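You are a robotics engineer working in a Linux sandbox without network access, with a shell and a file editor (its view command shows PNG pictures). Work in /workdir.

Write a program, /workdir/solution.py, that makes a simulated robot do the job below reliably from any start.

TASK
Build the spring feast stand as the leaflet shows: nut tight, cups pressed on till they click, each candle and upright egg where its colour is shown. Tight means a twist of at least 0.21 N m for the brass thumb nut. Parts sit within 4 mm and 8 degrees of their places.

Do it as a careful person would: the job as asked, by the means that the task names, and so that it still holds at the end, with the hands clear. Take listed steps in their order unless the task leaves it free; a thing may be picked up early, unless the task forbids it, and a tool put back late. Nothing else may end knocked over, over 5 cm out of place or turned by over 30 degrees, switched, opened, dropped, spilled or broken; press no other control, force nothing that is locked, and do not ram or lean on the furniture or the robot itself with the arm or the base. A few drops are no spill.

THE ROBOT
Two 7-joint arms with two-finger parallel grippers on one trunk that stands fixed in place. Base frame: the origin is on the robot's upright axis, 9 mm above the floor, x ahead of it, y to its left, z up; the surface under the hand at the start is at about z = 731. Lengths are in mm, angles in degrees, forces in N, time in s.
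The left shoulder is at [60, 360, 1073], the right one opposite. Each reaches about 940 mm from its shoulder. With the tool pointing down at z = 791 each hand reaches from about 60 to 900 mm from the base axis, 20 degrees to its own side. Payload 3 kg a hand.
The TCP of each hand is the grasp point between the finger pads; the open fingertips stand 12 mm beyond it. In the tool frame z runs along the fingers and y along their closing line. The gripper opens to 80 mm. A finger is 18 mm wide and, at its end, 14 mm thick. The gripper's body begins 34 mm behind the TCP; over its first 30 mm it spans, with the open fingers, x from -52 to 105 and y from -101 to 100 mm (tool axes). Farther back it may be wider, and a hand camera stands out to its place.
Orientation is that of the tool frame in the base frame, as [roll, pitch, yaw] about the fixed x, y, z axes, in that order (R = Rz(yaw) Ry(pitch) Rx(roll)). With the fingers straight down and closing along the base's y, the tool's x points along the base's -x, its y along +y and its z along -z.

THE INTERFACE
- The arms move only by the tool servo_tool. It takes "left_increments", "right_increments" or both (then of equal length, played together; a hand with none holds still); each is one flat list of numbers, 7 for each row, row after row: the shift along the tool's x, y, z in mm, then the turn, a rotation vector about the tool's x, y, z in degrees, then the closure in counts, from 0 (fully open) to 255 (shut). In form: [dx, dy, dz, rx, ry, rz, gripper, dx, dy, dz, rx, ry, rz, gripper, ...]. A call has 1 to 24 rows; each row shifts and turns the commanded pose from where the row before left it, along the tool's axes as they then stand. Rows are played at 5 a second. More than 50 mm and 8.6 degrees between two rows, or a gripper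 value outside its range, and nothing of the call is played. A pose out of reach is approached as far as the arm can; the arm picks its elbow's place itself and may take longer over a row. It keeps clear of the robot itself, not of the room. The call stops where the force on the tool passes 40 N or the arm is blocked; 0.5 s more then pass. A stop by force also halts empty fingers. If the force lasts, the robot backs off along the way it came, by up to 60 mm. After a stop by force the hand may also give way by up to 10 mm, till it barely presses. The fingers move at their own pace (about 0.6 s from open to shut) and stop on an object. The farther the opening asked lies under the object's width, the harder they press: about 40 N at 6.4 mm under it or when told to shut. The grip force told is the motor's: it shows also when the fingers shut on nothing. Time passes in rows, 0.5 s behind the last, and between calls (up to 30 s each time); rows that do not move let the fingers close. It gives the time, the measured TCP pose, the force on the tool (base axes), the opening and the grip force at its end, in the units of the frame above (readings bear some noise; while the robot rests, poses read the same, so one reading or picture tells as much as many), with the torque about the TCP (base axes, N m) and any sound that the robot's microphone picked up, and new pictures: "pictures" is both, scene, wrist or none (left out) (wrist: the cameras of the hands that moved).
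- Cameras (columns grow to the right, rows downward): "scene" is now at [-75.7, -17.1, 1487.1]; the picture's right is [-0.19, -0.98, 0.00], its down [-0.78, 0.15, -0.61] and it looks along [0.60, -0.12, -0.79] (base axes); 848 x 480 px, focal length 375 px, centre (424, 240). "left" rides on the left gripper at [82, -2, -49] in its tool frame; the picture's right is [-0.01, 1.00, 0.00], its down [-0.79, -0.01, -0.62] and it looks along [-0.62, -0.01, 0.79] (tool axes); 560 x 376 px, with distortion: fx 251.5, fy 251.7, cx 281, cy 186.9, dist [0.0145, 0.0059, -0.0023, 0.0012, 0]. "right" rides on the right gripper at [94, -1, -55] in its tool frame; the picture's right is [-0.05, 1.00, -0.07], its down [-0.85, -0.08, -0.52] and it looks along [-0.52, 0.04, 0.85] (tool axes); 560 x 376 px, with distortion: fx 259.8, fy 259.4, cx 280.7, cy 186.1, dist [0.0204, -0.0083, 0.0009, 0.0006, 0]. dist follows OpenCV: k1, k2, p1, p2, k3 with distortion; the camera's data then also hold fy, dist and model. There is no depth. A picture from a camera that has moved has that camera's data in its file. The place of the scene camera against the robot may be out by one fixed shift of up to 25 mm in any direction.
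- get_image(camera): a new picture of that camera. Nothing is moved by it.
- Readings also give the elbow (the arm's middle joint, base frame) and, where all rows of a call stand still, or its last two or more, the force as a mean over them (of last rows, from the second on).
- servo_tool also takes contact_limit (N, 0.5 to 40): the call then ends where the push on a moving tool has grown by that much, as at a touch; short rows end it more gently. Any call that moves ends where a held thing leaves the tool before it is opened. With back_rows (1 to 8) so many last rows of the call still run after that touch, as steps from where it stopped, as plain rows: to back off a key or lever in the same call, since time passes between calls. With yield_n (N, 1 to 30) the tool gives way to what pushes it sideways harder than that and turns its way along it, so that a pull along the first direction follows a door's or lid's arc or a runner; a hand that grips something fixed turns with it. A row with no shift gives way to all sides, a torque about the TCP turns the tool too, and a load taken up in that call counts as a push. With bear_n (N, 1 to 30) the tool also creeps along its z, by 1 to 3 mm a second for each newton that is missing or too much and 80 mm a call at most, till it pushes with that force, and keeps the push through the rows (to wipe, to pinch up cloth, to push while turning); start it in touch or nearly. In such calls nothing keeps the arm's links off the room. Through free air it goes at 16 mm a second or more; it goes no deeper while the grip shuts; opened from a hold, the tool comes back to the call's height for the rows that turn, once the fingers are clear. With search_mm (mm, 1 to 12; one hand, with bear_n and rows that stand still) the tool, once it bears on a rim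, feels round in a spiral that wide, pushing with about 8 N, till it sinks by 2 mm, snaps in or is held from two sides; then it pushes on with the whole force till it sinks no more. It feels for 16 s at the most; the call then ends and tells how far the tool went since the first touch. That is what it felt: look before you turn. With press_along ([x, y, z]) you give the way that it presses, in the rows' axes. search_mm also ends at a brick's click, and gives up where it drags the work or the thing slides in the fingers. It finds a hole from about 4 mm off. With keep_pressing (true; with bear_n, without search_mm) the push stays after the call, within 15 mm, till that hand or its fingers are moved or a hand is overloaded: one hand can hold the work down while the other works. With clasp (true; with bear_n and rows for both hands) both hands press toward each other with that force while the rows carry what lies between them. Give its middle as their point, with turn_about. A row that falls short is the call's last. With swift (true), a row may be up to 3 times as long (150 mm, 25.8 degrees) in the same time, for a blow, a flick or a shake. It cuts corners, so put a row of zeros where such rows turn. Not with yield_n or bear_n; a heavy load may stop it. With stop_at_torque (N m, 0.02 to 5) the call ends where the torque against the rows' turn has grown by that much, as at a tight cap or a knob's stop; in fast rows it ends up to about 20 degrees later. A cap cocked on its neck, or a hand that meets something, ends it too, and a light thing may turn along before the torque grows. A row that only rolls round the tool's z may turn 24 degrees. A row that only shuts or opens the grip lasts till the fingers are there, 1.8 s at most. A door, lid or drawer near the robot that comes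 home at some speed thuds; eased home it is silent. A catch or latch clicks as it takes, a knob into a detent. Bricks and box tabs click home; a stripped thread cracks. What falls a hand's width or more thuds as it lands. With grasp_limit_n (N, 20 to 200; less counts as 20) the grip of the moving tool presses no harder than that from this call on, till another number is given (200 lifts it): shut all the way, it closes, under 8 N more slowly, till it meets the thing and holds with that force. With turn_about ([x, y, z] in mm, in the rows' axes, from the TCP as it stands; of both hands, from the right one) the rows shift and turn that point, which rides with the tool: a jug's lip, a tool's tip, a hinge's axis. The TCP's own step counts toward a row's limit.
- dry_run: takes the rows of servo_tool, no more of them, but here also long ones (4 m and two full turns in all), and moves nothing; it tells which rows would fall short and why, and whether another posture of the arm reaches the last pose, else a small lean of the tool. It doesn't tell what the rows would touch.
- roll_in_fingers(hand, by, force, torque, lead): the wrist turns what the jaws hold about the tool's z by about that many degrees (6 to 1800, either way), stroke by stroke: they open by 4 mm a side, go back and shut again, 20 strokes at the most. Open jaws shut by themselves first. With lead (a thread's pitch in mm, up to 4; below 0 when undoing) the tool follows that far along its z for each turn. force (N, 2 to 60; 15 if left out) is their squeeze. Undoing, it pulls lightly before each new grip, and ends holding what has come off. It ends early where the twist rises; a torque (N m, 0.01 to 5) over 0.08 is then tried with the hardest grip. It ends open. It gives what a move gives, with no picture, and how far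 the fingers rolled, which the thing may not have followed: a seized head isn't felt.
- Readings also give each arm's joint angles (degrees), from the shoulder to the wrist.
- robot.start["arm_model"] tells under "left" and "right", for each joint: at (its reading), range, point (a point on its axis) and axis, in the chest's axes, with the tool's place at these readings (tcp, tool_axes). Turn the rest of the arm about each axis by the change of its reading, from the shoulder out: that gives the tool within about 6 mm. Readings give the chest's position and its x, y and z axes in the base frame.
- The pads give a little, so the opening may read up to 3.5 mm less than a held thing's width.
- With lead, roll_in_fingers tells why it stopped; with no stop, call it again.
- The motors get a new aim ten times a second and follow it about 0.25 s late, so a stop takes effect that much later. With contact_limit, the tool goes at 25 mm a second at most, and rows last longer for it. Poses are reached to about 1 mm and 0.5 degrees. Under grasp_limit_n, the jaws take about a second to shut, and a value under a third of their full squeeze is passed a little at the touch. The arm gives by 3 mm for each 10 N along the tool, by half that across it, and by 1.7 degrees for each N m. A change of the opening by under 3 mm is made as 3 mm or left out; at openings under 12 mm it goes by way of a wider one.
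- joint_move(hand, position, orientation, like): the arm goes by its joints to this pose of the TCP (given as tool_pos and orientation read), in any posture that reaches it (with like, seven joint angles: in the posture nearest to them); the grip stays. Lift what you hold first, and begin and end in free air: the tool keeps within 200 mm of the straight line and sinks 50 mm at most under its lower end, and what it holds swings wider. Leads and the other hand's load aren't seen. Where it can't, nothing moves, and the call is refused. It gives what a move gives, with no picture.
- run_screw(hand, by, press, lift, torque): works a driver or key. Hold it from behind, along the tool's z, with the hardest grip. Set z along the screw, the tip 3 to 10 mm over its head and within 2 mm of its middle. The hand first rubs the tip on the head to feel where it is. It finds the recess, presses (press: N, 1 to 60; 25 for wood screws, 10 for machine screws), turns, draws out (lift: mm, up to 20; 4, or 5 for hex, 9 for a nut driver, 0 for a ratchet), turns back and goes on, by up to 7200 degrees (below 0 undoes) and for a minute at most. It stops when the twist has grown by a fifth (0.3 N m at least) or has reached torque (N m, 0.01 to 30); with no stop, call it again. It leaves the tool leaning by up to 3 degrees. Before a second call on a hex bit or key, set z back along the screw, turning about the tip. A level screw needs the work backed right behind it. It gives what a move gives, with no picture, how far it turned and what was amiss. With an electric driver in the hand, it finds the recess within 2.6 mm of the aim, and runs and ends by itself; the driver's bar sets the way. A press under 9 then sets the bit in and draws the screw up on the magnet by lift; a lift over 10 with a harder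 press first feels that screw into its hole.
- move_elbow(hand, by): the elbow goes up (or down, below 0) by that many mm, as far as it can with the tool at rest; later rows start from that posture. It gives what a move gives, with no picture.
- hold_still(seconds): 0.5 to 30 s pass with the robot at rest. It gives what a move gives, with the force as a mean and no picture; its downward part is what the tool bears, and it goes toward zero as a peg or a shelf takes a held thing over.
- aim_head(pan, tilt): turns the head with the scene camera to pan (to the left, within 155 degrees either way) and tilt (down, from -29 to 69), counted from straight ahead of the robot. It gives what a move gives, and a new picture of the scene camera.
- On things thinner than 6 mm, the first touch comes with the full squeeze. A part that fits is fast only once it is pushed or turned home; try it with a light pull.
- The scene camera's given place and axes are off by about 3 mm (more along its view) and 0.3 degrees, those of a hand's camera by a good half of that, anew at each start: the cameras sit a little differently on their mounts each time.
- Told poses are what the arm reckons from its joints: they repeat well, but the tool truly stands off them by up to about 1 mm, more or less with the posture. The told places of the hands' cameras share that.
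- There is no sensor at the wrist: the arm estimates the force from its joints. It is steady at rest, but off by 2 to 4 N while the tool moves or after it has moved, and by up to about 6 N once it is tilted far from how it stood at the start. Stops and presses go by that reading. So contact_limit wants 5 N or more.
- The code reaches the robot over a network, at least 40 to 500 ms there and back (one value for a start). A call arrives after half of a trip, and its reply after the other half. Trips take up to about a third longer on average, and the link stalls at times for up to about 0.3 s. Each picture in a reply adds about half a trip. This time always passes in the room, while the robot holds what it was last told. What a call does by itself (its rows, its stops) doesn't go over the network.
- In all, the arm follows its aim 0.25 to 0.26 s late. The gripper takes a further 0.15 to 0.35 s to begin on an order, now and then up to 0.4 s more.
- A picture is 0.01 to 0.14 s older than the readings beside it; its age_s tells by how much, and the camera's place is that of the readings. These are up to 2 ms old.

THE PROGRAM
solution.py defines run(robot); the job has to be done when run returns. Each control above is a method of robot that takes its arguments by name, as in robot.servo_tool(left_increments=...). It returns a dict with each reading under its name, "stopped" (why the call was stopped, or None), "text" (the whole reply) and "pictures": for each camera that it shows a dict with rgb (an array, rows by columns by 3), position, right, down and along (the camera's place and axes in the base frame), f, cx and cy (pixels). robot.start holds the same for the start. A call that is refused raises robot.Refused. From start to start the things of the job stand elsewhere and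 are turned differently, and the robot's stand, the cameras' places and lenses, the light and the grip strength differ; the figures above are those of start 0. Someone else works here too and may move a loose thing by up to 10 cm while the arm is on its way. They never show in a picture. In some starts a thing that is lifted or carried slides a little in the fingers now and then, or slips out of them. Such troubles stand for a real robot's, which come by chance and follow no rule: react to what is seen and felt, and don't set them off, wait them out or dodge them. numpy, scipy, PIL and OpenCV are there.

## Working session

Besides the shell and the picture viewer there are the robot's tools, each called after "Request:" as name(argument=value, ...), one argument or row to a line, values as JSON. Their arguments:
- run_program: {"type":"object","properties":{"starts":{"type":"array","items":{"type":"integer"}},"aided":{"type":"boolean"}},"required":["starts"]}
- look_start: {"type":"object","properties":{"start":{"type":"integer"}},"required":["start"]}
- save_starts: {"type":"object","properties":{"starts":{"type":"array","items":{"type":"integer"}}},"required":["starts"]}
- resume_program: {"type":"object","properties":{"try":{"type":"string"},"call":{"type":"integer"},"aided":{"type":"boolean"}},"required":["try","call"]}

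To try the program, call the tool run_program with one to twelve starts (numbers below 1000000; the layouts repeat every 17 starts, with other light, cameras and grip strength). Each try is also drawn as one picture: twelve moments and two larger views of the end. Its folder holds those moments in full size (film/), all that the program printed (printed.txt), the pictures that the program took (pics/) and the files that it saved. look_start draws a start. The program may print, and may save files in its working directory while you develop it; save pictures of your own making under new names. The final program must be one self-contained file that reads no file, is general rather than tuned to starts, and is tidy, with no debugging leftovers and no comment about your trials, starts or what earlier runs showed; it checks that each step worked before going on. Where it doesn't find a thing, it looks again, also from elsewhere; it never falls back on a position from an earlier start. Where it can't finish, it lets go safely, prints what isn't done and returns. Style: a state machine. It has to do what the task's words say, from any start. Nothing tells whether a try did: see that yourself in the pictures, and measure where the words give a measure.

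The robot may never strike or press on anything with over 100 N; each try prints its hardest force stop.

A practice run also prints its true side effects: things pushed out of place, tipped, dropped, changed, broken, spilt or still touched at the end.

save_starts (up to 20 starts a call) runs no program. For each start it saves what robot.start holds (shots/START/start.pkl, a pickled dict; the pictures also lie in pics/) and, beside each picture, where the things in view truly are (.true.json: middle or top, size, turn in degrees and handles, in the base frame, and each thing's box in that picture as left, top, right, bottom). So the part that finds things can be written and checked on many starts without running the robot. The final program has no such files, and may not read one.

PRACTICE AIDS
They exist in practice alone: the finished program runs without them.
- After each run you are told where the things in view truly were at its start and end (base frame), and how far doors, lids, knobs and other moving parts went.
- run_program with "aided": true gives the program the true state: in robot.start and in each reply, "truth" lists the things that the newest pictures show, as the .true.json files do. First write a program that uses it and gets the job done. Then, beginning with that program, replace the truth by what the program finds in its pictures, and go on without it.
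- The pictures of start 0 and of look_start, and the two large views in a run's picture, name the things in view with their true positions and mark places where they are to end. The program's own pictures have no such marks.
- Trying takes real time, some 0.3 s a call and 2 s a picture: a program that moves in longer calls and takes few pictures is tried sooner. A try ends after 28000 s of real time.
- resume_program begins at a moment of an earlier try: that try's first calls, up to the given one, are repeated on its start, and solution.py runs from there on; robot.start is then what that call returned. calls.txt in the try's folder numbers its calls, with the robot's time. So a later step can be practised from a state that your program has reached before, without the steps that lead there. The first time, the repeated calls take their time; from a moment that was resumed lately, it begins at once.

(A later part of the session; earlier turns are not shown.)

Request:
run_program(
  starts=[0,1,2,3,4,5,6,7,8],
  aided=true,
)

```text
start 0: the program ran to its end; ended at 32 s after 28 calls; force stops 3, the hardest at 71 N; side effects: none; picture: runs/004_start0/film.png
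truly, at the start (base frame, mm): copper feast stand middle [446.0, -135.0, 795.0], turned -78.0 degrees; walnut hub block middle [372.0, 144.0, 749.0], turned -91.0 degrees; copper top dish middle [398.0, 239.0, 753.0], turned -64.0 degrees; ribboned wheat pot middle [400.0, 58.0, 783.0], turned -112.0 degrees; brass candle arm middle [719.0, 219.0, 744.0], turned 77.0 degrees; red feast candle middle [502.0, -433.0, 781.0], turned -96.0 degrees; red wooden egg middle [232.0, -415.0, 756.0], turned 89.0 degrees; brass candle arm middle [592.0, 84.0, 752.0], turned -151.0 degrees; blue feast candle middle [521.0, -397.0, 781.0], turned -153.0 degrees; blue wooden egg middle [416.0, -495.0, 767.0], turned 162.0 degrees; brass candle arm middle [595.0, 203.0, 756.0], turned 83.0 degrees; green feast candle middle [497.0, -524.0, 781.0], turned 23.0 degrees; green wooden egg middle [426.0, -429.0, 767.0], turned 81.0 degrees; brass candle arm middle [597.0, 2.0, 749.0], turned -14.0 degrees; yellow feast candle middle [516.0, -558.0, 781.0], turned 126.0 degrees; yellow wooden egg middle [506.0, -341.0, 765.0], turned -114.0 degrees
truly, at the end (base frame, mm): copper feast stand middle [446.0, -135.0, 795.0], turned -78.0 degrees; walnut hub block middle [372.0, 144.0, 749.0], turned -91.0 degrees; copper top dish middle [398.0, 239.0, 753.0], turned -64.0 degrees; ribboned wheat pot middle [400.0, 58.0, 783.0], turned -112.0 degrees; brass candle arm middle [719.0, 219.0, 744.0], turned 77.0 degrees; red feast candle middle [502.0, -433.0, 781.0], turned -96.0 degrees; red wooden egg middle [232.0, -415.0, 756.0], turned 89.0 degrees; brass candle arm middle [592.0, 84.0, 752.0], turned -151.0 degrees; blue feast candle middle [521.0, -397.0, 781.0], turned -153.0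 degrees; blue wooden egg middle [416.0, -495.0, 767.0], turned 162.0 degrees; brass candle arm middle [595.0, 203.0, 756.0], turned 83.0 degrees; green feast candle middle [497.0, -524.0, 781.0], turned 23.0 degrees; green wooden egg middle [426.0, -429.0, 767.0], turned 81.0 degrees; brass candle arm middle [597.0, 2.0, 749.0], turned -14.0 degrees; yellow feast candle middle [516.0, -558.0, 781.0], turned 126.0 degrees; yellow wooden egg middle [506.0, -341.0, 765.0], turned -114.0 degrees
STOP stopped in row 10 (left hand): the force on the tool passed its limit at 71 N (the readings are from after the stop); the commanded pose is now the measured one
left [500, 600, 1070] [539.1, 466.2, 1068.7] [-0.2, -8.5, -11.6, 128.1, -2.8, 62.2, -12.3] [-0.9, -5.3, -0.9]
right [500, -600, 1070] [500.9, -598.6, 1070.1] [-11.5, -9.8, -16.8, 130.3, -1.6, 55.9, -27.1] [0.7, 0.9, -1.0]
STOP stopped in row 2 (left hand): the force on the tool passed its limit at 43 N (the readings are from after the stop); the commanded pose is now the measured one
left [640, 600, 1050] [540.9, 466.7, 1067.7] [-0.3, -8.0, -11.3, 127.8, -3.6, 62.2, -10.8] [-2.6, -6.1, -0.2]
left [620, 360, 1050] [621.0, 359.4, 1050.1] [5.0, 14.4, -5.7, 100.2, 1.8, 83.8, -1.7] [-0.1, 1.0, -1.1]
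left [600, 120, 1050] [600.5, 120.6, 1049.6] [18.7, 15.5, 4.1, 99.3, 3.8, 77.0, 21.8] [-1.3, 0.9, -1.1]
left [430, 120, 980] [429.5, 120.5, 980.8] [20.3, 2.9, 7.5, 126.9, 12.6, 75.8, 21.9] [1.5, 1.3, -0.2]
left [430, 360, 980] [429.2, 360.1, 979.4] [6.1, -6.4, -6.0, 137.9, -0.6, 76.7, 0.5] [0.2, 1.2, 0.6]
STOP stopped in row 5 (left hand): the force on the tool passed its limit at 45 N (the readings are from after the stop); the commanded pose is now the measured one
left [430, 600, 980] [428.2, 503.3, 978.4] [-2.8, -3.2, -14.8, 134.4, -8.7, 75.6, -13.0] [-1.2, 1.3, -1.5]
right [640, -600, 1050] [639.2, -600.0, 1049.8] [-9.6, 21.8, -13.9, 91.0, 0.9, 78.2, -23.5] [-0.4, 0.0, -0.9]
right [620, -360, 1050] [620.2, -361.3, 1048.7] [4.7, 9.8, -5.0, 107.3, 0.7, 74.2, -0.6] [0.2, 0.2, -0.3]
right [600, -120, 1050] [599.7, -119.2, 1050.6] [18.1, 11.7, 5.6, 105.3, 1.4, 68.9, 22.9] [-0.3, 0.4, -0.1]
right [430, -120, 980] [430.2, -120.0, 979.1] [20.1, -0.8, 9.0, 131.7, 10.9, 68.1, 23.3] [0.2, -1.0, -0.8]
right [430, -360, 980] [429.4, -360.5, 979.6] [5.6, -10.7, -5.7, 142.5, -0.8, 69.8, 0.7] [0.0, 0.3, -0.2]
right [430, -600, 980] [430.3, -599.3, 980.7] [-8.5, -1.0, -20.4, 131.6, -11.3, 68.5, -22.8] [-0.1, -0.8, -1.0]

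start 1: the program ran to its end; ended at 31 s after 28 calls; force stops 0; side effects: none; picture: runs/004_start1/film.png
truly, at the start (base frame, mm): copper feast stand middle [475.0, 21.0, 796.0], turned -100.0 degrees; walnut hub block middle [395.0, 315.0, 752.0], turned 70.0 degrees; copper top dish middle [381.0, 420.0, 756.0], turned -121.0 degrees; ribboned wheat pot middle [632.0, 127.0, 761.0], turned -176.0 degrees; brass candle arm middle [718.0, 237.0, 748.0], turned 172.0 degrees; red feast candle middle [546.0, -380.0, 783.0], turned 81.0 degrees; red wooden egg middle [490.0, -485.0, 759.0], turned 120.0 degrees; brass candle arm middle [798.0, 312.0, 748.0], turned 161.0 degrees; blue feast candle middle [538.0, -241.0, 783.0], turned -26.0 degrees; blue wooden egg middle [467.0, -282.0, 769.0], turned -35.0 degrees; brass candle arm middle [498.0, 505.0, 749.0], turned 93.0 degrees; green feast candle middle [541.0, -280.0, 783.0], turned 118.0 degrees; green wooden egg middle [504.0, -190.0, 767.0], turned -53.0 degrees; brass candle arm middle [315.0, 349.0, 748.0], turned 100.0 degrees; yellow feast candle middle [536.0, -441.0, 783.0], turned 33.0 degrees; yellow wooden egg middle [459.0, -346.0, 769.0], turned 87.0 degrees
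truly, at the end (base frame, mm): copper feast stand middle [475.0, 21.0, 796.0], turned -100.0 degrees; walnut hub block middle [395.0, 315.0, 752.0], turned 70.0 degrees; copper top dish middle [381.0, 420.0, 756.0], turned -121.0 degrees; ribboned wheat pot middle [632.0, 127.0, 761.0], turned -176.0 degrees; brass candle arm middle [718.0, 237.0, 748.0], turned 172.0 degrees; red feast candle middle [546.0, -380.0, 783.0], turned 81.0 degrees; red wooden egg middle [490.0, -485.0, 759.0], turned 120.0 degrees; brass candle arm middle [798.0, 312.0, 748.0], turned 161.0 degrees; blue feast candle middle [538.0, -241.0, 783.0], turned -26.0 degrees; blue wooden egg middle [467.0, -282.0, 769.0], turned -35.0 degrees; brass candle arm middle [498.0, 505.0, 749.0], turned 93.0 degrees; green feast candle middle [541.0, -280.0, 783.0], turned 118.0 degrees; green wooden egg middle [504.0, -190.0, 767.0], turned -53.0 degrees; brass candle arm middle [315.0, 349.0, 748.0], turned 100.0 degrees; yellow feast candle middle [536.0, -441.0, 783.0], turned 33.0 degrees; yellow wooden egg middle [459.0, -346.0, 769.0], turned 87.0 degrees
left [500, 600, 1070] [499.6, 600.0, 1069.8] [-10.9, -9.6, -17.6, 129.9, -1.5, 56.6, -27.7] [-0.1, -0.7, -0.7]
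right [500, -600, 1070] [500.7, -600.0, 1069.5] [-11.2, -6.4, -16.5, 125.3, -3.4, 63.6, -25.9] [-1.4, 1.1, 0.2]
left [640, 600, 1050] [640.1, 599.8, 1050.2] [-8.9, 22.3, -14.6, 90.2, 0.5, 79.0, -23.1] [1.1, -2.7, -0.9]
left [620, 360, 1050] [620.3, 359.8, 1050.7] [5.3, 10.2, -5.7, 106.4, 1.1, 75.4, -0.6] [1.4, -1.0, -0.2]
left [600, 120, 1050] [599.3, 119.5, 1049.9] [18.6, 12.0, 4.9, 104.8, 2.0, 69.6, 22.6] [-0.1, -1.2, -0.8]
left [430, 120, 980] [430.1, 121.4, 979.5] [20.6, -0.7, 8.2, 131.4, 11.0, 68.8, 22.7] [1.5, -1.7, 0.9]
left [430, 360, 980] [428.8, 359.8, 980.6] [6.2, -10.6, -6.1, 142.2, -1.0, 70.4, 1.2] [0.5, -3.5, -0.5]
left [430, 600, 980] [430.4, 599.9, 979.8] [-8.0, -0.4, -20.8, 131.0, -11.3, 69.2, -22.7] [-0.3, -2.1, 0.8]
right [640, -600, 1050] [639.8, -599.3, 1049.1] [-9.7, 26.6, -13.5, 83.3, -1.0, 87.5, -22.7] [1.2, 0.7, 0.3]
right [620, -360, 1050] [620.0, -360.3, 1050.0] [4.7, 14.1, -5.2, 100.6, 0.9, 83.3, -0.9] [0.4, 1.2, 0.0]
right [600, -120, 1050] [600.3, -119.4, 1049.7] [18.2, 15.8, 4.7, 98.8, 3.8, 77.5, 22.0] [1.3, 0.8, 0.6]
right [430, -120, 980] [430.8, -121.0, 980.3] [19.7, 3.0, 8.0, 127.0, 12.6, 75.6, 21.9] [0.6, 2.0, 0.4]
right [430, -360, 980] [429.8, -359.4, 979.9] [5.6, -6.4, -5.5, 137.8, -0.4, 76.5, 0.6] [1.9, 1.2, 1.4]
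right [430, -600, 980] [431.6, -600.2, 979.1] [-8.5, 3.5, -19.3, 126.7, -12.1, 75.5, -22.7] [1.1, 0.6, -0.5]

start 2: the program ran to its end; ended at 34 s after 28 calls; force stops 0; side effects: none; picture: runs/004_start2/film.png
truly, at the start (base frame, mm): copper feast stand middle [519.0, -10.0, 795.0], turned -90.0 degrees; walnut hub block middle [417.0, 282.0, 749.0], turned -161.0 degrees; copper top dish middle [446.0, 374.0, 753.0], turned 61.0 degrees; ribboned wheat pot middle [800.0, 403.0, 758.0], turned -87.0 degrees; brass candle arm middle [644.0, 215.0, 753.0], turned 22.0 degrees; red feast candle middle [568.0, -370.0, 781.0], turned -32.0 degrees; red wooden egg middle [636.0, -487.0, 756.0], turned -126.0 degrees; brass candle arm middle [488.0, 222.0, 753.0], turned -39.0 degrees; blue feast candle middle [581.0, -300.0, 781.0], turned -168.0 degrees; blue wooden egg middle [510.0, -277.0, 767.0], turned 132.0 degrees; brass candle arm middle [614.0, 477.0, 744.0], turned 1.0 degrees; green feast candle middle [600.0, -415.0, 781.0], turned 44.0 degrees; green wooden egg middle [496.0, -342.0, 767.0], turned 172.0 degrees; brass candle arm middle [531.0, 185.0, 753.0], turned 171.0 degrees; yellow feast candle middle [615.0, -230.0, 781.0], turned -90.0 degrees; yellow wooden egg middle [472.0, -219.0, 765.0], turned -143.0 degrees
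truly, at the end (base frame, mm): walnut hub block middle [417.0, 282.0, 749.0], turned -161.0 degrees; copper top dish middle [446.0, 374.0, 753.0], turned 61.0 degrees; brass candle arm middle [644.0, 215.0, 753.0], turned 22.0 degrees; red feast candle middle [568.0, -370.0, 781.0], turned -32.0 degrees; red wooden egg middle [636.0, -487.0, 756.0], turned -126.0 degrees; brass candle arm middle [488.0, 222.0, 753.0], turned -39.0 degrees; blue feast candle middle [581.0, -300.0, 781.0], turned -168.0 degrees; blue wooden egg middle [510.0, -277.0, 767.0], turned 132.0 degrees; brass candle arm middle [614.0, 477.0, 744.0], turned 1.0 degrees; green feast candle middle [600.0, -415.0, 781.0], turned 44.0 degrees; green wooden egg middle [496.0, -342.0, 767.0], turned 172.0 degrees; yellow feast candle middle [615.0, -230.0, 781.0], turned -90.0 degrees; yellow wooden egg middle [472.0, -219.0, 765.0], turned -143.0 degrees; brass thumb nut middle [342.0, 299.0, 737.0], turned 38.0 degrees; brass candle cup middle [648.0, -208.0, 754.0], turned 152.0 degrees; brass candle cup middle [417.0, -363.0, 754.0], turned -13.0 degrees
left [500, 600, 1070] [500.3, 600.6, 1070.2] [-2.4, -9.9, -25.7, 129.5, -3.6, 57.0, -26.0] [-0.7, -0.2, -1.1]
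right [500, -600, 1070] [500.2, -600.4, 1069.8] [-12.0, -10.1, -16.8, 130.8, -0.7, 55.0, -28.4] [1.8, -0.4, -1.2]
left [640, 600, 1050] [640.9, 599.9, 1050.0] [-2.3, 23.7, -22.8, 89.5, 4.0, 79.9, -25.3] [-1.1, 1.6, 0.3]
left [620, 360, 1050] [619.1, 359.6, 1050.2] [13.0, 10.4, -13.8, 106.5, 2.3, 75.6, -1.6] [-0.2, -1.5, 0.1]
left [600, 120, 1050] [600.5, 119.9, 1050.8] [25.7, 12.2, -2.8, 104.4, 3.6, 70.0, 21.5] [-0.2, 0.5, -0.3]
left [430, 120, 980] [429.1, 120.5, 979.9] [27.8, -0.6, 1.1, 131.2, 11.2, 69.2, 23.2] [0.9, -0.2, -0.1]
left [430, 360, 980] [431.6, 359.9, 980.5] [17.5, -10.4, -17.2, 141.4, -3.0, 70.9, 2.4] [-0.3, -1.3, 0.5]
left [430, 600, 980] [429.2, 600.7, 979.2] [2.6, -0.2, -31.6, 130.9, -11.3, 69.6, -22.9] [-0.5, -1.3, 0.7]
right [640, -600, 1050] [640.0, -601.4, 1049.4] [-9.9, 21.2, -13.7, 91.9, 1.1, 76.8, -23.2] [-0.2, -0.3, -0.3]
right [620, -360, 1050] [620.2, -359.6, 1050.1] [4.6, 9.3, -4.7, 107.9, 0.6, 73.3, -0.2] [0.0, -1.4, -0.6]
right [600, -120, 1050] [599.3, -119.5, 1051.3] [17.8, 11.1, 5.9, 106.2, 1.4, 67.7, 22.9] [-0.7, -0.9, 0.1]
right [430, -120, 980] [429.9, -120.9, 980.0] [19.9, -1.5, 9.3, 132.4, 10.6, 67.2, 23.5] [0.2, -1.4, -0.5]
right [430, -360, 980] [430.9, -360.1, 979.6] [5.4, -11.1, -5.4, 142.9, -1.0, 68.8, 0.9] [-0.3, -1.2, -0.8]
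right [430, -600, 980] [430.2, -599.8, 980.3] [-8.7, -1.3, -20.3, 131.9, -11.2, 67.9, -23.1] [0.3, -1.0, -1.4]

start 3: the program ran to its end; ended at 31 s after 28 calls; force stops 4, the hardest at 94 N; side effects: none; picture: runs/004_start3/film.png
truly, at the start (base frame, mm): copper feast stand middle [470.0, -133.0, 798.0], turned -107.0 degrees; walnut hub block middle [429.0, 153.0, 753.0], turned -158.0 degrees; copper top dish middle [471.0, 271.0, 757.0], turned 96.0 degrees; ribboned wheat pot middle [427.0, 55.0, 786.0], turned 79.0 degrees; brass candle arm middle [733.0, 247.0, 748.0], turned 35.0 degrees; red feast candle middle [574.0, -409.0, 785.0], turned -95.0 degrees; red wooden egg middle [305.0, -443.0, 760.0], turned -35.0 degrees; brass candle arm middle [491.0, 129.0, 757.0], turned -68.0 degrees; blue feast candle middle [594.0, -369.0, 785.0], turned 149.0 degrees; blue wooden egg middle [304.0, -235.0, 760.0], turned 156.0 degrees; brass candle arm middle [611.0, 279.0, 757.0], turned -122.0 degrees; green feast candle middle [562.0, -564.0, 785.0], turned 108.0 degrees; green wooden egg middle [493.0, -419.0, 771.0], turned 71.0 degrees; brass candle arm middle [543.0, 27.0, 748.0], turned 15.0 degrees; yellow feast candle middle [562.0, -481.0, 785.0], turned 129.0 degrees; yellow wooden egg middle [482.0, -484.0, 771.0], turned 55.0 degrees
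truly, at the end (base frame, mm): copper feast stand middle [470.0, -133.0, 798.0], turned -107.0 degrees; walnut hub block middle [429.0, 153.0, 753.0], turned -158.0 degrees; copper top dish middle [471.0, 271.0, 757.0], turned 96.0 degrees; ribboned wheat pot middle [427.0, 55.0, 786.0], turned 79.0 degrees; brass candle arm middle [733.0, 247.0, 748.0], turned 35.0 degrees; red feast candle middle [574.0, -409.0, 785.0], turned -95.0 degrees; red wooden egg middle [305.0, -443.0, 760.0], turned -35.0 degrees; brass candle arm middle [491.0, 129.0, 757.0], turned -68.0 degrees; blue feast candle middle [594.0, -369.0, 785.0], turned 149.0 degrees; blue wooden egg middle [304.0, -235.0, 760.0], turned 156.0 degrees; brass candle arm middle [611.0, 279.0, 757.0], turned -122.0 degrees; green feast candle middle [562.0, -564.0, 785.0], turned 108.0 degrees; green wooden egg middle [493.0, -419.0, 771.0], turned 71.0 degrees; brass candle arm middle [543.0, 27.0, 748.0], turned 15.0 degrees; yellow feast candle middle [562.0, -481.0, 785.0], turned 129.0 degrees; yellow wooden egg middle [482.0, -484.0, 771.0], turned 55.0 degrees
STOP stopped in row 15 (left hand): the force on the tool passed its limit at 88 N (the readings are from after the stop); the commanded pose is now the measured one
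left [500, 600, 1070] [509.4, 552.7, 1069.0] [-1.3, -9.2, -20.7, 128.3, -5.3, 62.6, -20.4] [-1.8, -4.2, -0.5]
right [500, -600, 1070] [500.4, -600.5, 1069.6] [-15.4, -10.3, -13.4, 131.5, 0.0, 53.8, -28.7] [0.4, 0.7, 0.9]
STOP stopped in row 2 (left hand): the force on the tool passed its limit at 40 N (the readings are from after the stop); the commanded pose is now the measured one
left [640, 600, 1050] [519.4, 551.6, 1067.8] [-1.0, -6.9, -20.6, 125.9, -4.4, 63.9, -20.4] [-2.7, -3.8, 1.8]
STOP stopped in row 2 (left hand): the force on the tool passed its limit at 94 N (the readings are from after the stop); the commanded pose is now the measured one
left [620, 360, 1050] [528.8, 535.4, 1067.2] [-0.1, -5.8, -19.4, 124.6, -3.8, 65.0, -18.0] [-2.5, 1.8, -0.5]
left [600, 120, 1050] [599.4, 118.9, 1051.1] [19.9, 15.3, 2.9, 99.4, 4.5, 77.0, 21.3] [-0.7, -0.5, 0.3]
left [430, 120, 980] [430.2, 121.2, 980.3] [21.6, 2.7, 6.2, 127.2, 12.5, 75.2, 22.1] [-0.9, 1.0, -1.0]
left [430, 360, 980] [430.5, 360.2, 979.5] [7.3, -6.6, -7.2, 138.0, -0.8, 76.1, 0.3] [-1.2, -0.4, 0.3]
STOP stopped in row 7 (left hand): the force on the tool passed its limit at 80 N (the readings are from after the stop); the commanded pose is now the measured one
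left [430, 600, 980] [429.8, 557.1, 979.9] [-4.6, -0.2, -18.9, 130.7, -10.9, 75.4, -18.3] [-1.4, -4.9, 2.6]
right [640, -600, 1050] [640.3, -599.6, 1049.8] [-12.7, 20.5, -10.3, 92.7, 0.1, 75.9, -23.0] [-0.8, 0.5, 0.9]
right [620, -360, 1050] [620.6, -359.9, 1049.2] [1.5, 8.7, -1.4, 108.9, -0.2, 71.8, 0.6] [-1.1, 0.0, 1.3]
right [600, -120, 1050] [599.3, -119.1, 1051.1] [15.0, 10.7, 9.1, 107.0, 0.3, 66.6, 23.7] [0.2, 0.7, 0.3]
right [430, -120, 980] [430.0, -120.9, 980.0] [16.9, -1.9, 12.2, 132.9, 10.8, 66.5, 23.3] [0.4, 1.9, 0.5]
right [430, -360, 980] [430.5, -359.8, 980.5] [2.8, -12.0, -2.8, 143.7, -0.3, 67.8, 0.5] [-0.2, 0.9, 0.3]
right [430, -600, 980] [431.1, -599.4, 981.0] [-11.2, -1.8, -18.0, 132.5, -11.0, 66.9, -23.2] [-0.2, 0.6, 0.8]

start 4: the program ran to its end; ended at 46 s after 28 calls; force stops 4, the hardest at 287 N; side effects: none; picture: runs/004_start4/film.png
truly, at the start (base frame, mm): copper feast stand middle [577.0, -88.0, 799.0], turned -82.0 degrees; walnut hub block middle [476.0, 154.0, 753.0], turned -157.0 degrees; copper top dish middle [462.0, 257.0, 757.0], turned 126.0 degrees; ribboned wheat pot middle [443.0, 383.0, 777.0], turned 20.0 degrees; brass candle arm middle [567.0, 275.0, 757.0], turned 46.0 degrees; red feast candle middle [627.0, -389.0, 785.0], turned -14.0 degrees; red wooden egg middle [575.0, -562.0, 760.0], turned -104.0 degrees; brass candle arm middle [540.0, 97.0, 756.0], turned 84.0 degrees; blue feast candle middle [625.0, -512.0, 785.0], turned 159.0 degrees; blue wooden egg middle [476.0, -609.0, 760.0], turned 67.0 degrees; brass candle arm middle [607.0, 408.0, 748.0], turned 50.0 degrees; green feast candle middle [647.0, -305.0, 785.0], turned 141.0 degrees; green wooden egg middle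 [557.0, -438.0, 771.0], turned -112.0 degrees; brass candle arm middle [605.0, 228.0, 757.0], turned -15.0 degrees; yellow feast candle middle [653.0, -456.0, 785.0], turned 2.0 degrees; yellow wooden egg middle [556.0, -372.0, 770.0], turned -29.0 degrees
truly, at the end (base frame, mm): copper feast stand middle [577.0, -88.0, 799.0], turned -82.0 degrees; walnut hub block middle [476.0, 154.0, 753.0], turned -157.0 degrees; copper top dish middle [462.0, 257.0, 757.0], turned 126.0 degrees; ribboned wheat pot middle [443.0, 383.0, 777.0], turned 20.0 degrees; brass candle arm middle [567.0, 275.0, 757.0], turned 46.0 degrees; red feast candle middle [627.0, -389.0, 785.0], turned -14.0 degrees; red wooden egg middle [575.0, -562.0, 760.0], turned -104.0 degrees; brass candle arm middle [540.0, 97.0, 756.0], turned 84.0 degrees; blue feast candle middle [625.0, -512.0, 785.0], turned 159.0 degrees; blue wooden egg middle [476.0, -609.0, 760.0], turned 67.0 degrees; brass candle arm middle [607.0, 408.0, 748.0], turned 50.0 degrees; green feast candle middle [647.0, -305.0, 785.0], turned 141.0 degrees; green wooden egg middle [557.0, -438.0, 771.0], turned -112.0 degrees; brass candle arm middle [605.0, 228.0, 757.0], turned -15.0 degrees; yellow feast candle middle [653.0, -456.0, 785.0], turned 2.0 degrees; yellow wooden egg middle [556.0, -372.0, 770.0], turned -29.0 degrees
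STOP stopped in row 14 (left hand): the force on the tool passed its limit at 104 N (the readings are from after the stop); the commanded pose is now the measured one
left [500, 600, 1070] [505.2, 575.8, 1070.5] [-2.8, -7.5, -21.9, 126.0, -4.7, 64.5, -22.6] [0.9, -4.1, 0.1]
right [500, -600, 1070] [500.9, -600.5, 1069.9] [-18.1, -8.8, -10.5, 129.2, -0.4, 57.3, -28.4] [0.2, 0.7, 0.3]
STOP stopped in row 2 (left hand): the force on the tool passed its limit at 287 N (the readings are from after the stop); the commanded pose is now the measured one
left [640, 600, 1050] [516.4, 576.6, 1069.5] [-2.5, -5.0, -21.5, 123.4, -5.0, 65.6, -21.3] [0.6, -4.8, -0.8]
STOP stopped in row 3 (left hand): the force on the tool passed its limit at 68 N (the readings are from after the stop); the commanded pose is now the measured one
left [620, 360, 1050] [524.6, 557.7, 1069.6] [-1.8, -5.2, -20.7, 123.7, -2.3, 65.2, -18.4] [-1.6, -1.0, 0.0]
left [600, 120, 1050] [596.1, 119.2, 1045.7] [19.6, 16.3, 3.2, 98.5, 4.6, 79.0, 21.1] [0.9, 0.3, -0.5]
left [430, 120, 980] [429.7, 120.9, 980.0] [21.1, 3.4, 6.5, 126.5, 12.9, 76.5, 21.6] [0.3, -0.8, 0.2]
left [430, 360, 980] [430.5, 359.8, 980.7] [7.0, -5.8, -6.8, 137.1, -0.6, 77.6, 0.5] [0.6, -0.3, -0.7]
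STOP stopped in row 7 (left hand): the force on the tool passed its limit at 81 N (the readings are from after the stop); the commanded pose is now the measured one
left [430, 600, 980] [428.2, 576.2, 981.0] [-6.0, 1.7, -19.4, 128.6, -11.6, 76.6, -19.7] [-0.7, -5.3, 0.8]
right [640, -600, 1050] [640.0, -599.9, 1050.2] [-14.8, 22.2, -7.6, 89.6, -1.7, 79.8, -21.5] [0.7, 1.0, 1.2]
right [620, -360, 1050] [618.9, -360.1, 1049.9] [-0.9, 10.3, 1.1, 106.2, -0.6, 76.1, 0.1] [1.3, -0.5, 2.4]
right [600, -120, 1050] [600.6, -120.2, 1051.1] [12.8, 12.5, 11.0, 104.2, 0.9, 70.3, 23.5] [0.4, 0.1, 1.9]
right [430, -120, 980] [429.5, -119.9, 980.4] [14.6, -0.2, 14.2, 130.8, 11.5, 69.8, 23.0] [0.7, -0.2, 2.5]
right [430, -360, 980] [430.8, -359.9, 980.0] [0.7, -10.0, -0.6, 141.6, -0.2, 70.7, 0.0] [-0.1, 1.0, 2.7]
right [430, -600, 980] [430.0, -599.8, 979.1] [-13.3, 0.0, -15.6, 130.7, -11.0, 69.7, -23.0] [1.2, 1.5, 0.7]

start 5: the program ran to its end; ended at 30 s after 28 calls; force stops 3, the hardest at 128 N; side effects: none; picture: runs/004_start5/film.png
truly, at the start (base frame, mm): copper feast stand middle [535.0, 106.0, 808.0], turned -90.0 degrees; walnut hub block middle [504.0, 418.0, 761.0], turned -89.0 degrees; copper top dish middle [498.0, 536.0, 765.0], turned 174.0 degrees; ribboned wheat pot middle [849.0, 528.0, 770.0], turned -106.0 degrees; brass candle arm middle [625.0, 335.0, 765.0], turned -47.0 degrees; red feast candle middle [589.0, -145.0, 793.0], turned 7.0 degrees; red wooden egg middle [368.0, -359.0, 768.0], turned 14.0 degrees; brass candle arm middle [685.0, 337.0, 765.0], turned -44.0 degrees; yellow feast candle middle [596.0, -232.0, 793.0], turned -154.0 degrees; yellow wooden egg middle [514.0, -148.0, 779.0], turned -97.0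 degrees; brass candle arm middle [422.0, 560.0, 756.0], turned 79.0 degrees; green feast candle middle [610.0, -283.0, 793.0], turned 16.0 degrees; green wooden egg middle [390.0, -273.0, 777.0], turned 120.0 degrees; brass candle arm middle [390.0, 428.0, 756.0], turned 100.0 degrees; blue feast candle middle [615.0, -54.0, 793.0], turned -14.0 degrees; blue wooden egg middle [515.0, -216.0, 779.0], turned -104.0 degrees
truly, at the end (base frame, mm): copper feast stand middle [535.0, 106.0, 808.0], turned -90.0 degrees; walnut hub block middle [504.0, 418.0, 761.0], turned -89.0 degrees; copper top dish middle [498.0, 536.0, 765.0], turned 174.0 degrees; ribboned wheat pot middle [849.0, 528.0, 770.0], turned -106.0 degrees; brass candle arm middle [625.0, 335.0, 765.0], turned -47.0 degrees; red feast candle middle [589.0, -145.0, 793.0], turned 7.0 degrees; red wooden egg middle [368.0, -359.0, 768.0], turned 14.0 degrees; brass candle arm middle [685.0, 337.0, 765.0], turned -44.0 degrees; yellow feast candle middle [596.0, -232.0, 793.0], turned -154.0 degrees; yellow wooden egg middle [514.0, -148.0, 779.0], turned -97.0 degrees; brass candle arm middle [422.0, 560.0, 756.0], turned 79.0 degrees; green feast candle middle [610.0, -283.0, 793.0], turned 16.0 degrees; green wooden egg middle [390.0, -273.0, 777.0], turned 120.0 degrees; brass candle arm middle [390.0, 428.0, 756.0], turned 100.0 degrees; blue feast candle middle [615.0, -54.0, 793.0], turned -14.0 degrees; blue wooden egg middle [515.0, -216.0, 779.0], turned -104.0 degrees
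left [500, 600, 1070] [499.6, 600.3, 1069.8] [-9.8, -10.1, -18.7, 130.6, -1.9, 55.4, -27.5] [0.2, -0.4, 1.0]
STOP stopped in row 9 (right hand): the force on the tool passed its limit at 87 N (the readings are from after the stop); the commanded pose is now the measured one
right [500, -600, 1070] [509.3, -498.0, 1069.5] [-2.0, -12.9, -14.3, 132.6, -3.8, 60.9, -14.0] [0.5, 6.5, -0.6]
left [640, 600, 1050] [639.6, 599.6, 1049.5] [-8.1, 21.6, -15.7, 91.6, 1.6, 77.5, -23.7] [-0.9, -0.6, -0.4]
left [620, 360, 1050] [619.8, 360.0, 1050.4] [6.3, 9.3, -6.7, 107.8, 1.0, 73.6, -0.8] [0.7, 1.8, 0.2]
left [600, 120, 1050] [600.0, 120.1, 1050.1] [19.5, 11.5, 4.0, 105.7, 1.8, 68.4, 22.7] [-0.3, 0.4, -0.5]
left [430, 120, 980] [430.0, 120.7, 980.3] [21.6, -1.1, 7.5, 131.9, 10.7, 67.9, 23.6] [0.6, 2.1, -0.8]
left [430, 360, 980] [430.2, 360.0, 979.3] [7.0, -11.1, -6.9, 142.9, -1.4, 68.9, 1.4] [-0.1, -0.3, -0.7]
left [430, 600, 980] [430.6, 600.6, 979.4] [-7.2, -0.9, -21.9, 131.7, -11.0, 68.0, -23.2] [0.1, 1.0, -1.3]
STOP stopped in row 2 (right hand): the force on the tool passed its limit at 40 N (the readings are from after the stop); the commanded pose is now the measured one
right [640, -600, 1050] [516.2, -498.8, 1068.8] [-1.9, -11.3, -14.3, 130.9, -3.4, 61.8, -13.8] [-0.9, 1.1, 1.8]
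right [620, -360, 1050] [619.4, -359.6, 1051.0] [5.6, 12.7, -6.2, 102.6, 1.5, 80.9, -1.3] [-1.9, -1.9, -1.2]
right [600, -120, 1050] [599.7, -120.6, 1050.2] [19.0, 14.4, 4.0, 100.9, 3.4, 75.1, 21.7] [-0.2, -0.8, 0.0]
right [430, -120, 980] [429.6, -120.2, 979.7] [20.7, 1.9, 7.4, 128.3, 12.3, 73.6, 22.3] [0.6, -0.4, 1.5]
right [430, -360, 980] [430.9, -360.3, 979.9] [6.4, -7.5, -6.4, 138.9, -0.7, 74.8, 0.7] [-0.5, -1.3, 0.5]
STOP stopped in row 5 (right hand): the force on the tool passed its limit at 128 N (the readings are from after the stop); the commanded pose is now the measured one
right [430, -600, 980] [431.1, -491.3, 981.3] [-1.7, -4.6, -14.5, 135.4, -8.1, 74.6, -11.6] [-0.6, 1.9, 0.7]

start 6: the program ran to its end; ended at 43 s after 28 calls; force stops 3, the hardest at 108 N; side effects: none; picture: runs/004_start6/film.png
truly, at the start (base frame, mm): copper feast stand middle [490.0, -96.0, 808.0], turned -101.0 degrees; walnut hub block middle [382.0, 211.0, 765.0], turned 160.0 degrees; copper top dish middle [363.0, 309.0, 768.0], turned 108.0 degrees; ribboned wheat pot middle [290.0, 95.0, 788.0], turned 79.0 degrees; brass candle arm middle [492.0, 423.0, 760.0], turned 6.0 degrees; red feast candle middle [622.0, -346.0, 795.0], turned 127.0 degrees; red wooden egg middle [516.0, -348.0, 781.0], turned -80.0 degrees; brass candle arm middle [500.0, 180.0, 768.0], turned 44.0 degrees; blue feast candle middle [595.0, -274.0, 795.0], turned -143.0 degrees; blue wooden egg middle [612.0, -549.0, 771.0], turned 113.0 degrees; brass candle arm middle [657.0, 282.0, 760.0], turned -84.0 degrees; green feast candle middle [579.0, -468.0, 795.0], turned -173.0 degrees; green wooden egg middle [513.0, -411.0, 781.0], turned 28.0 degrees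; brass candle arm middle [312.0, -93.0, 760.0], turned -36.0 degrees; yellow feast candle middle [592.0, -399.0, 795.0], turned 45.0 degrees; yellow wooden egg middle [448.0, -406.0, 779.0], turned -61.0 degrees
truly, at the end (base frame, mm): copper feast stand middle [490.0, -96.0, 808.0], turned -101.0 degrees; walnut hub block middle [382.0, 211.0, 765.0], turned 160.0 degrees; copper top dish middle [363.0, 309.0, 768.0], turned 108.0 degrees; ribboned wheat pot middle [290.0, 95.0, 788.0], turned 79.0 degrees; brass candle arm middle [492.0, 423.0, 760.0], turned 6.0 degrees; red feast candle middle [622.0, -346.0, 795.0], turned 127.0 degrees; red wooden egg middle [516.0, -348.0, 781.0], turned -80.0 degrees; brass candle arm middle [500.0, 180.0, 768.0], turned 44.0 degrees; blue feast candle middle [595.0, -274.0, 795.0], turned -143.0 degrees; blue wooden egg middle [612.0, -549.0, 771.0], turned 113.0 degrees; brass candle arm middle [657.0, 282.0, 760.0], turned -84.0 degrees; green feast candle middle [579.0, -468.0, 795.0], turned -173.0 degrees; green wooden egg middle [513.0, -411.0, 781.0], turned 28.0 degrees; brass candle arm middle [312.0, -93.0, 760.0], turned -36.0 degrees; yellow feast candle middle [592.0, -399.0, 795.0], turned 45.0 degrees; yellow wooden egg middle [448.0, -406.0, 779.0], turned -61.0 degrees
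STOP stopped in row 14 (left hand): the force on the tool passed its limit at 108 N (the readings are from after the stop); the commanded pose is now the measured one
left [500, 600, 1070] [497.7, 548.1, 1070.7] [2.7, -12.8, -24.7, 131.5, -6.3, 61.1, -17.9] [-1.0, -3.7, 0.5]
right [500, -600, 1070] [500.0, -599.4, 1070.3] [-15.0, -6.5, -12.8, 125.6, -3.2, 63.4, -26.2] [-2.1, 0.3, -2.5]
STOP stopped in row 3 (left hand): the force on the tool passed its limit at 40 N (the readings are from after the stop); the commanded pose is now the measured one
left [640, 600, 1050] [523.6, 550.6, 1068.0] [3.6, -6.5, -24.6, 125.3, -5.2, 63.8, -17.2] [-0.4, -1.1, -1.4]
left [620, 360, 1050] [619.3, 360.1, 1050.3] [12.5, 12.8, -13.8, 102.9, 3.1, 80.5, -2.3] [0.3, 0.7, -1.5]
left [600, 120, 1050] [600.1, 120.5, 1050.1] [25.4, 14.5, -3.1, 100.8, 5.0, 75.3, 20.2] [1.4, -0.4, -1.5]
left [430, 120, 980] [429.6, 119.3, 980.2] [27.4, 1.9, 0.7, 128.3, 12.7, 73.7, 22.1] [0.9, -0.1, -1.3]
left [430, 360, 980] [429.5, 359.9, 980.4] [12.6, -8.1, -12.5, 139.4, -1.5, 74.5, 1.6] [0.1, -0.9, -0.7]
STOP stopped in row 7 (left hand): the force on the tool passed its limit at 89 N (the readings are from after the stop); the commanded pose is now the measured one
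left [430, 600, 980] [431.0, 545.7, 981.0] [1.1, -2.0, -23.6, 132.4, -10.2, 73.9, -17.2] [0.8, -4.5, -1.0]
right [640, -600, 1050] [640.5, -600.0, 1049.9] [-12.6, 26.5, -10.0, 83.0, -2.3, 87.5, -21.7] [-1.7, -0.5, -1.3]
right [620, -360, 1050] [618.8, -359.8, 1051.2] [1.6, 13.7, -1.8, 101.0, 0.2, 83.2, -0.1] [-2.1, -1.9, -2.4]
right [600, -120, 1050] [600.0, -120.1, 1050.3] [15.2, 15.4, 8.0, 99.6, 3.2, 76.8, 22.1] [-1.8, -0.3, -3.6]
right [430, -120, 980] [429.1, -120.9, 980.8] [16.7, 2.7, 11.1, 127.2, 12.4, 75.6, 21.9] [-1.1, 0.5, -1.1]
right [430, -360, 980] [429.8, -360.8, 979.5] [2.7, -6.4, -2.7, 137.9, -0.3, 76.4, 0.1] [-1.9, 3.1, -2.2]
right [430, -600, 980] [429.3, -600.2, 979.9] [-11.2, 2.9, -16.7, 127.2, -12.2, 75.4, -22.1] [-2.1, -0.2, 0.3]

start 7: the program ran to its end; ended at 38 s after 28 calls; force stops 3, the hardest at 106 N; side effects: none; picture: runs/004_start7/film.png
truly, at the start (base frame, mm): copper feast stand middle [424.0, 58.0, 812.0], turned -90.0 degrees; copper top dish middle [338.0, 434.0, 771.0], turned 34.0 degrees; ribboned wheat pot middle [251.0, 102.0, 791.0], turned -144.0 degrees; brass candle arm middle [738.0, 419.0, 763.0], turned -99.0 degrees; red feast candle middle [532.0, -335.0, 799.0], turned 163.0 degrees; red wooden egg middle [623.0, -269.0, 774.0], turned -152.0 degrees; brass candle arm middle [588.0, 272.0, 763.0], turned 68.0 degrees; blue feast candle middle [537.0, -166.0, 799.0], turned 151.0 degrees; blue wooden egg middle [357.0, -347.0, 783.0], turned 128.0 degrees; brass candle arm middle [285.0, 253.0, 771.0], turned -159.0 degrees; green feast candle middle [534.0, -219.0, 799.0], turned -42.0 degrees; green wooden egg middle [462.0, -277.0, 785.0], turned -13.0 degrees; brass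 candle arm middle [356.0, 573.0, 763.0], turned -164.0 degrees; yellow feast candle middle [545.0, -293.0, 799.0], turned 132.0 degrees; yellow wooden egg middle [460.0, -213.0, 785.0], turned 137.0 degrees; brass thumb nut middle [275.0, 190.0, 756.0], turned 48.0 degrees
truly, at the end (base frame, mm): copper feast stand middle [424.0, 58.0, 812.0], turned -90.0 degrees; walnut hub block middle [332.0, 337.0, 768.0], turned -35.0 degrees; copper top dish middle [338.0, 434.0, 771.0], turned 34.0 degrees; ribboned wheat pot middle [251.0, 102.0, 791.0], turned -144.0 degrees; brass candle arm middle [738.0, 419.0, 763.0], turned -99.0 degrees; red feast candle middle [532.0, -335.0, 799.0], turned 163.0 degrees; red wooden egg middle [623.0, -269.0, 774.0], turned -152.0 degrees; brass candle arm middle [588.0, 272.0, 763.0], turned 68.0 degrees; blue feast candle middle [537.0, -166.0, 799.0], turned 151.0 degrees; blue wooden egg middle [357.0, -347.0, 783.0], turned 128.0 degrees; brass candle arm middle [285.0, 253.0, 771.0], turned -159.0 degrees; green feast candle middle [534.0, -219.0, 799.0], turned -42.0 degrees; green wooden egg middle [462.0, -277.0, 785.0], turned -13.0 degrees; brass candle arm middle [356.0, 573.0, 763.0], turned -164.0 degrees; yellow feast candle middle [545.0, -293.0, 799.0], turned 132.0 degrees; yellow wooden egg middle [460.0, -213.0, 785.0], turned 137.0 degrees
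left [500, 600, 1070] [500.1, 600.2, 1070.1] [-5.8, -6.9, -21.8, 125.7, -4.2, 63.2, -25.4] [1.0, -1.0, 0.5]
STOP stopped in row 10 (right hand): the force on the tool passed its limit at 91 N (the readings are from after the stop); the commanded pose is now the measured one
right [500, -600, 1070] [498.6, -552.3, 1069.6] [-8.3, -10.1, -14.4, 129.2, -3.9, 63.7, -20.8] [-1.6, 3.7, 0.0]
left [640, 600, 1050] [640.1, 600.3, 1050.0] [-5.9, 27.1, -18.7, 83.1, 1.4, 87.5, -24.1] [0.7, -0.1, -0.3]
left [620, 360, 1050] [619.8, 359.9, 1049.8] [9.3, 14.1, -10.3, 100.9, 2.2, 83.0, -1.6] [0.1, -0.4, 1.2]
left [600, 120, 1050] [599.6, 119.8, 1049.2] [22.4, 15.6, 0.1, 99.2, 4.9, 77.4, 20.9] [0.4, -0.1, 1.3]
left [430, 120, 980] [430.0, 120.6, 980.0] [24.2, 2.9, 3.6, 127.0, 12.7, 75.6, 22.0] [1.0, -0.2, 0.9]
left [430, 360, 980] [430.2, 359.9, 979.4] [9.8, -6.5, -9.7, 137.9, -0.9, 76.3, 0.7] [0.5, -0.5, 1.0]
left [430, 600, 980] [429.4, 600.0, 980.6] [-4.7, 3.0, -23.3, 127.2, -11.9, 75.3, -22.8] [-0.2, -0.3, 1.6]
STOP stopped in row 2 (right hand): the force on the tool passed its limit at 40 N (the readings are from after the stop); the commanded pose is now the measured one
right [640, -600, 1050] [513.2, -551.8, 1068.6] [-7.9, -6.9, -14.0, 125.8, -3.9, 65.5, -20.1] [-2.3, 5.4, -0.5]
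right [620, -360, 1050] [620.3, -360.9, 1051.0] [2.7, 14.5, -3.1, 99.8, 0.7, 84.3, -0.4] [0.2, -0.5, -0.3]
right [600, -120, 1050] [600.1, -120.9, 1050.6] [16.3, 15.7, 6.6, 99.0, 3.6, 77.7, 22.0] [0.9, 0.1, -0.5]
right [430, -120, 980] [429.7, -120.4, 980.0] [17.8, 3.1, 9.9, 126.9, 12.6, 75.9, 22.0] [-0.7, -1.3, -0.3]
right [430, -360, 980] [430.3, -360.4, 979.4] [3.8, -5.9, -3.7, 137.4, -0.5, 77.1, 0.1] [-0.2, 0.9, 0.5]
STOP stopped in row 7 (right hand): the force on the tool passed its limit at 106 N (the readings are from after the stop); the commanded pose is now the measured one
right [430, -600, 980] [429.4, -554.2, 979.7] [-7.7, 0.2, -15.2, 130.4, -11.1, 76.2, -17.9] [-1.7, 4.2, -0.7]

start 8: the program ran to its end; ended at 38 s after 28 calls; force stops 3, the hardest at 111 N; side effects: none; picture: runs/004_start8/film.png
truly, at the start (base frame, mm): copper feast stand middle [447.0, -52.0, 808.0], turned -82.0 degrees; walnut hub block middle [341.0, 252.0, 762.0], turned -99.0 degrees; copper top dish middle [381.0, 345.0, 766.0], turned 97.0 degrees; ribboned wheat pot middle [389.0, 172.0, 796.0], turned 34.0 degrees; brass candle arm middle [621.0, 271.0, 757.0], turned -109.0 degrees; red feast candle middle [514.0, -477.0, 794.0], turned -67.0 degrees; red wooden egg middle [436.0, -325.0, 780.0], turned 98.0 degrees; brass candle arm middle [511.0, 152.0, 766.0], turned -166.0 degrees; yellow feast candle middle [549.0, -380.0, 794.0], turned -159.0 degrees; yellow wooden egg middle [435.0, -393.0, 780.0], turned -33.0 degrees; brass candle arm middle [425.0, 461.0, 757.0], turned -142.0 degrees; green feast candle middle [530.0, -327.0, 794.0], turned -164.0 degrees; green wooden egg middle [368.0, -454.0, 778.0], turned -157.0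 degrees; brass candle arm middle [531.0, 393.0, 764.0], turned -95.0 degrees; blue feast candle middle [516.0, -247.0, 794.0], turned 2.0 degrees; blue wooden egg middle [255.0, 20.0, 769.0], turned 105.0 degrees
truly, at the end (base frame, mm): copper feast stand middle [447.0, -52.0, 808.0], turned -82.0 degrees; walnut hub block middle [341.0, 252.0, 762.0], turned -99.0 degrees; copper top dish middle [381.0, 345.0, 766.0], turned 97.0 degrees; ribboned wheat pot middle [389.0, 172.0, 796.0], turned 34.0 degrees; brass candle arm middle [621.0, 271.0, 757.0], turned -109.0 degrees; red feast candle middle [514.0, -477.0, 794.0], turned -67.0 degrees; red wooden egg middle [436.0, -325.0, 780.0], turned 98.0 degrees; brass candle arm middle [511.0, 152.0, 766.0], turned -166.0 degrees; yellow feast candle middle [549.0, -380.0, 794.0], turned -159.0 degrees; yellow wooden egg middle [435.0, -393.0, 780.0], turned -33.0 degrees; brass candle arm middle [425.0, 461.0, 757.0], turned -142.0 degrees; green feast candle middle [530.0, -327.0, 794.0], turned -164.0 degrees; green wooden egg middle [368.0, -454.0, 778.0], turned -157.0 degrees; brass candle arm middle [531.0, 393.0, 764.0], turned -95.0 degrees; blue feast candle middle [516.0, -247.0, 794.0], turned 2.0 degrees; blue wooden egg middle [255.0, 20.0, 769.0], turned 105.0 degrees
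STOP stopped in row 14 (left hand): the force on the tool passed its limit at 111 N (the readings are from after the stop); the commanded pose is now the measured one
left [500, 600, 1070] [498.1, 557.1, 1070.2] [2.8, -14.1, -26.1, 133.5, -6.2, 56.8, -19.8] [-0.3, -2.6, -0.5]
right [500, -600, 1070] [499.5, -600.7, 1069.3] [-12.5, -10.1, -16.3, 130.9, -0.8, 54.9, -28.3] [-0.7, 0.6, -0.8]
STOP stopped in row 2 (left hand): the force on the tool passed its limit at 40 N (the readings are from after the stop); the commanded pose is now the measured one
left [640, 600, 1050] [513.3, 556.6, 1067.8] [3.5, -10.5, -26.0, 130.1, -5.0, 58.3, -20.1] [1.1, -5.0, -0.3]
left [620, 360, 1050] [620.7, 360.3, 1049.9] [13.1, 10.6, -14.1, 106.2, 2.6, 75.7, -2.0] [0.7, -1.0, -0.6]
left [600, 120, 1050] [599.8, 120.9, 1050.6] [25.9, 11.9, -3.0, 104.9, 3.3, 69.6, 21.9] [0.9, -2.2, 0.5]
left [430, 120, 980] [430.1, 120.2, 980.1] [28.0, -0.4, 0.9, 131.0, 11.2, 69.3, 22.9] [0.6, -2.2, 0.3]
left [430, 360, 980] [429.4, 360.5, 979.5] [12.9, -10.6, -12.8, 142.1, -2.1, 70.4, 1.8] [0.7, -3.6, 1.2]
STOP stopped in row 7 (left hand): the force on the tool passed its limit at 100 N (the readings are from after the stop); the commanded pose is now the measured one
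left [430, 600, 980] [429.2, 560.4, 981.5] [0.6, -3.7, -25.2, 134.2, -10.9, 69.9, -18.7] [-0.9, -2.8, 0.1]
right [640, -600, 1050] [640.0, -599.4, 1050.4] [-10.2, 21.1, -13.2, 91.9, 0.8, 77.1, -23.2] [-1.4, 0.7, -1.3]
right [620, -360, 1050] [620.5, -359.8, 1049.4] [4.1, 9.2, -4.3, 108.2, 0.5, 72.9, -0.3] [-0.2, 1.9, -0.4]
right [600, -120, 1050] [599.4, -120.1, 1049.6] [17.5, 11.3, 6.3, 106.2, 0.8, 67.7, 23.4] [0.7, -0.2, -1.1]
right [430, -120, 980] [430.2, -120.1, 979.8] [19.4, -1.5, 9.7, 132.4, 11.0, 67.1, 23.3] [0.1, 1.6, -0.7]
right [430, -360, 980] [431.0, -360.0, 979.9] [5.0, -11.2, -5.0, 142.9, -1.0, 68.8, 0.5] [1.6, 1.6, 0.0]
right [430, -600, 980] [429.2, -600.5, 980.6] [-9.2, -1.4, -20.0, 132.1, -11.2, 67.7, -23.0] [0.6, 1.2, -3.0]
```

```bash
cd /workdir; ls runs; cat runs/*_start8/printed.txt; ls runs/*_start8
```

```text
002_start1
003_start0
004_start0
004_start1
004_start2
004_start3
004_start4
004_start5
004_start6
004_start7
004_start8
STOP stopped in row 14 (left hand): the force on the tool passed its limit at 111 N (the readings are from after the stop); the commanded pose is now the measured one
left [500, 600, 1070] [498.1, 557.1, 1070.2] [2.8, -14.1, -26.1, 133.5, -6.2, 56.8, -19.8] [-0.3, -2.6, -0.5]
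right [500, -600, 1070] [499.5, -600.7, 1069.3] [-12.5, -10.1, -16.3, 130.9, -0.8, 54.9, -28.3] [-0.7, 0.6, -0.8]
STOP stopped in row 2 (left hand): the force on the tool passed its limit at 40 N (the readings are from after the stop); the commanded pose is now the measured one
left [640, 600, 1050] [513.3, 556.6, 1067.8] [3.5, -10.5, -26.0, 130.1, -5.0, 58.3, -20.1] [1.1, -5.0, -0.3]
left [620, 360, 1050] [620.7, 360.3, 1049.9] [13.1, 10.6, -14.1, 106.2, 2.6, 75.7, -2.0] [0.7, -1.0, -0.6]
left [600, 120, 1050] [599.8, 120.9, 1050.6] [25.9, 11.9, -3.0, 104.9, 3.3, 69.6, 21.9] [0.9, -2.2, 0.5]
left [430, 120, 980] [430.1, 120.2, 980.1] [28.0, -0.4, 0.9, 131.0, 11.2, 69.3, 22.9] [0.6, -2.2, 0.3]
left [430, 360, 980] [429.4, 360.5, 979.5] [12.9, -10.6, -12.8, 142.1, -2.1, 70.4, 1.8] [0.7, -3.6, 1.2]
STOP stopped in row 7 (left hand): the force on the tool passed its limit at 100 N (the readings are from after the stop); the commanded pose is now the measured one
left [430, 600, 980] [429.2, 560.4, 981.5] [0.6, -3.7, -25.2, 134.2, -10.9, 69.9, -18.7] [-0.9, -2.8, 0.1]
right [640, -600, 1050] [640.0, -599.4, 1050.4] [-10.2, 21.1, -13.2, 91.9, 0.8, 77.1, -23.2] [-1.4, 0.7, -1.3]
right [620, -360, 1050] [620.5, -359.8, 1049.4] [4.1, 9.2, -4.3, 108.2, 0.5, 72.9, -0.3] [-0.2, 1.9, -0.4]
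right [600, -120, 1050] [599.4, -120.1, 1049.6] [17.5, 11.3, 6.3, 106.2, 0.8, 67.7, 23.4] [0.7, -0.2, -1.1]
right [430, -120, 980] [430.2, -120.1, 979.8] [19.4, -1.5, 9.7, 132.4, 11.0, 67.1, 23.3] [0.1, 1.6, -0.7]
right [430, -360, 980] [431.0, -360.0, 979.9] [5.0, -11.2, -5.0, 142.9, -1.0, 68.8, 0.5] [1.6, 1.6, 0.0]
right [430, -600, 980] [429.2, -600.5, 980.6] [-9.2, -1.4, -20.0, 132.1, -11.2, 67.7, -23.0] [0.6, 1.2, -3.0]
calls.txt
film
film.png
pics
printed.txt
solution.py
truth.pkl
```

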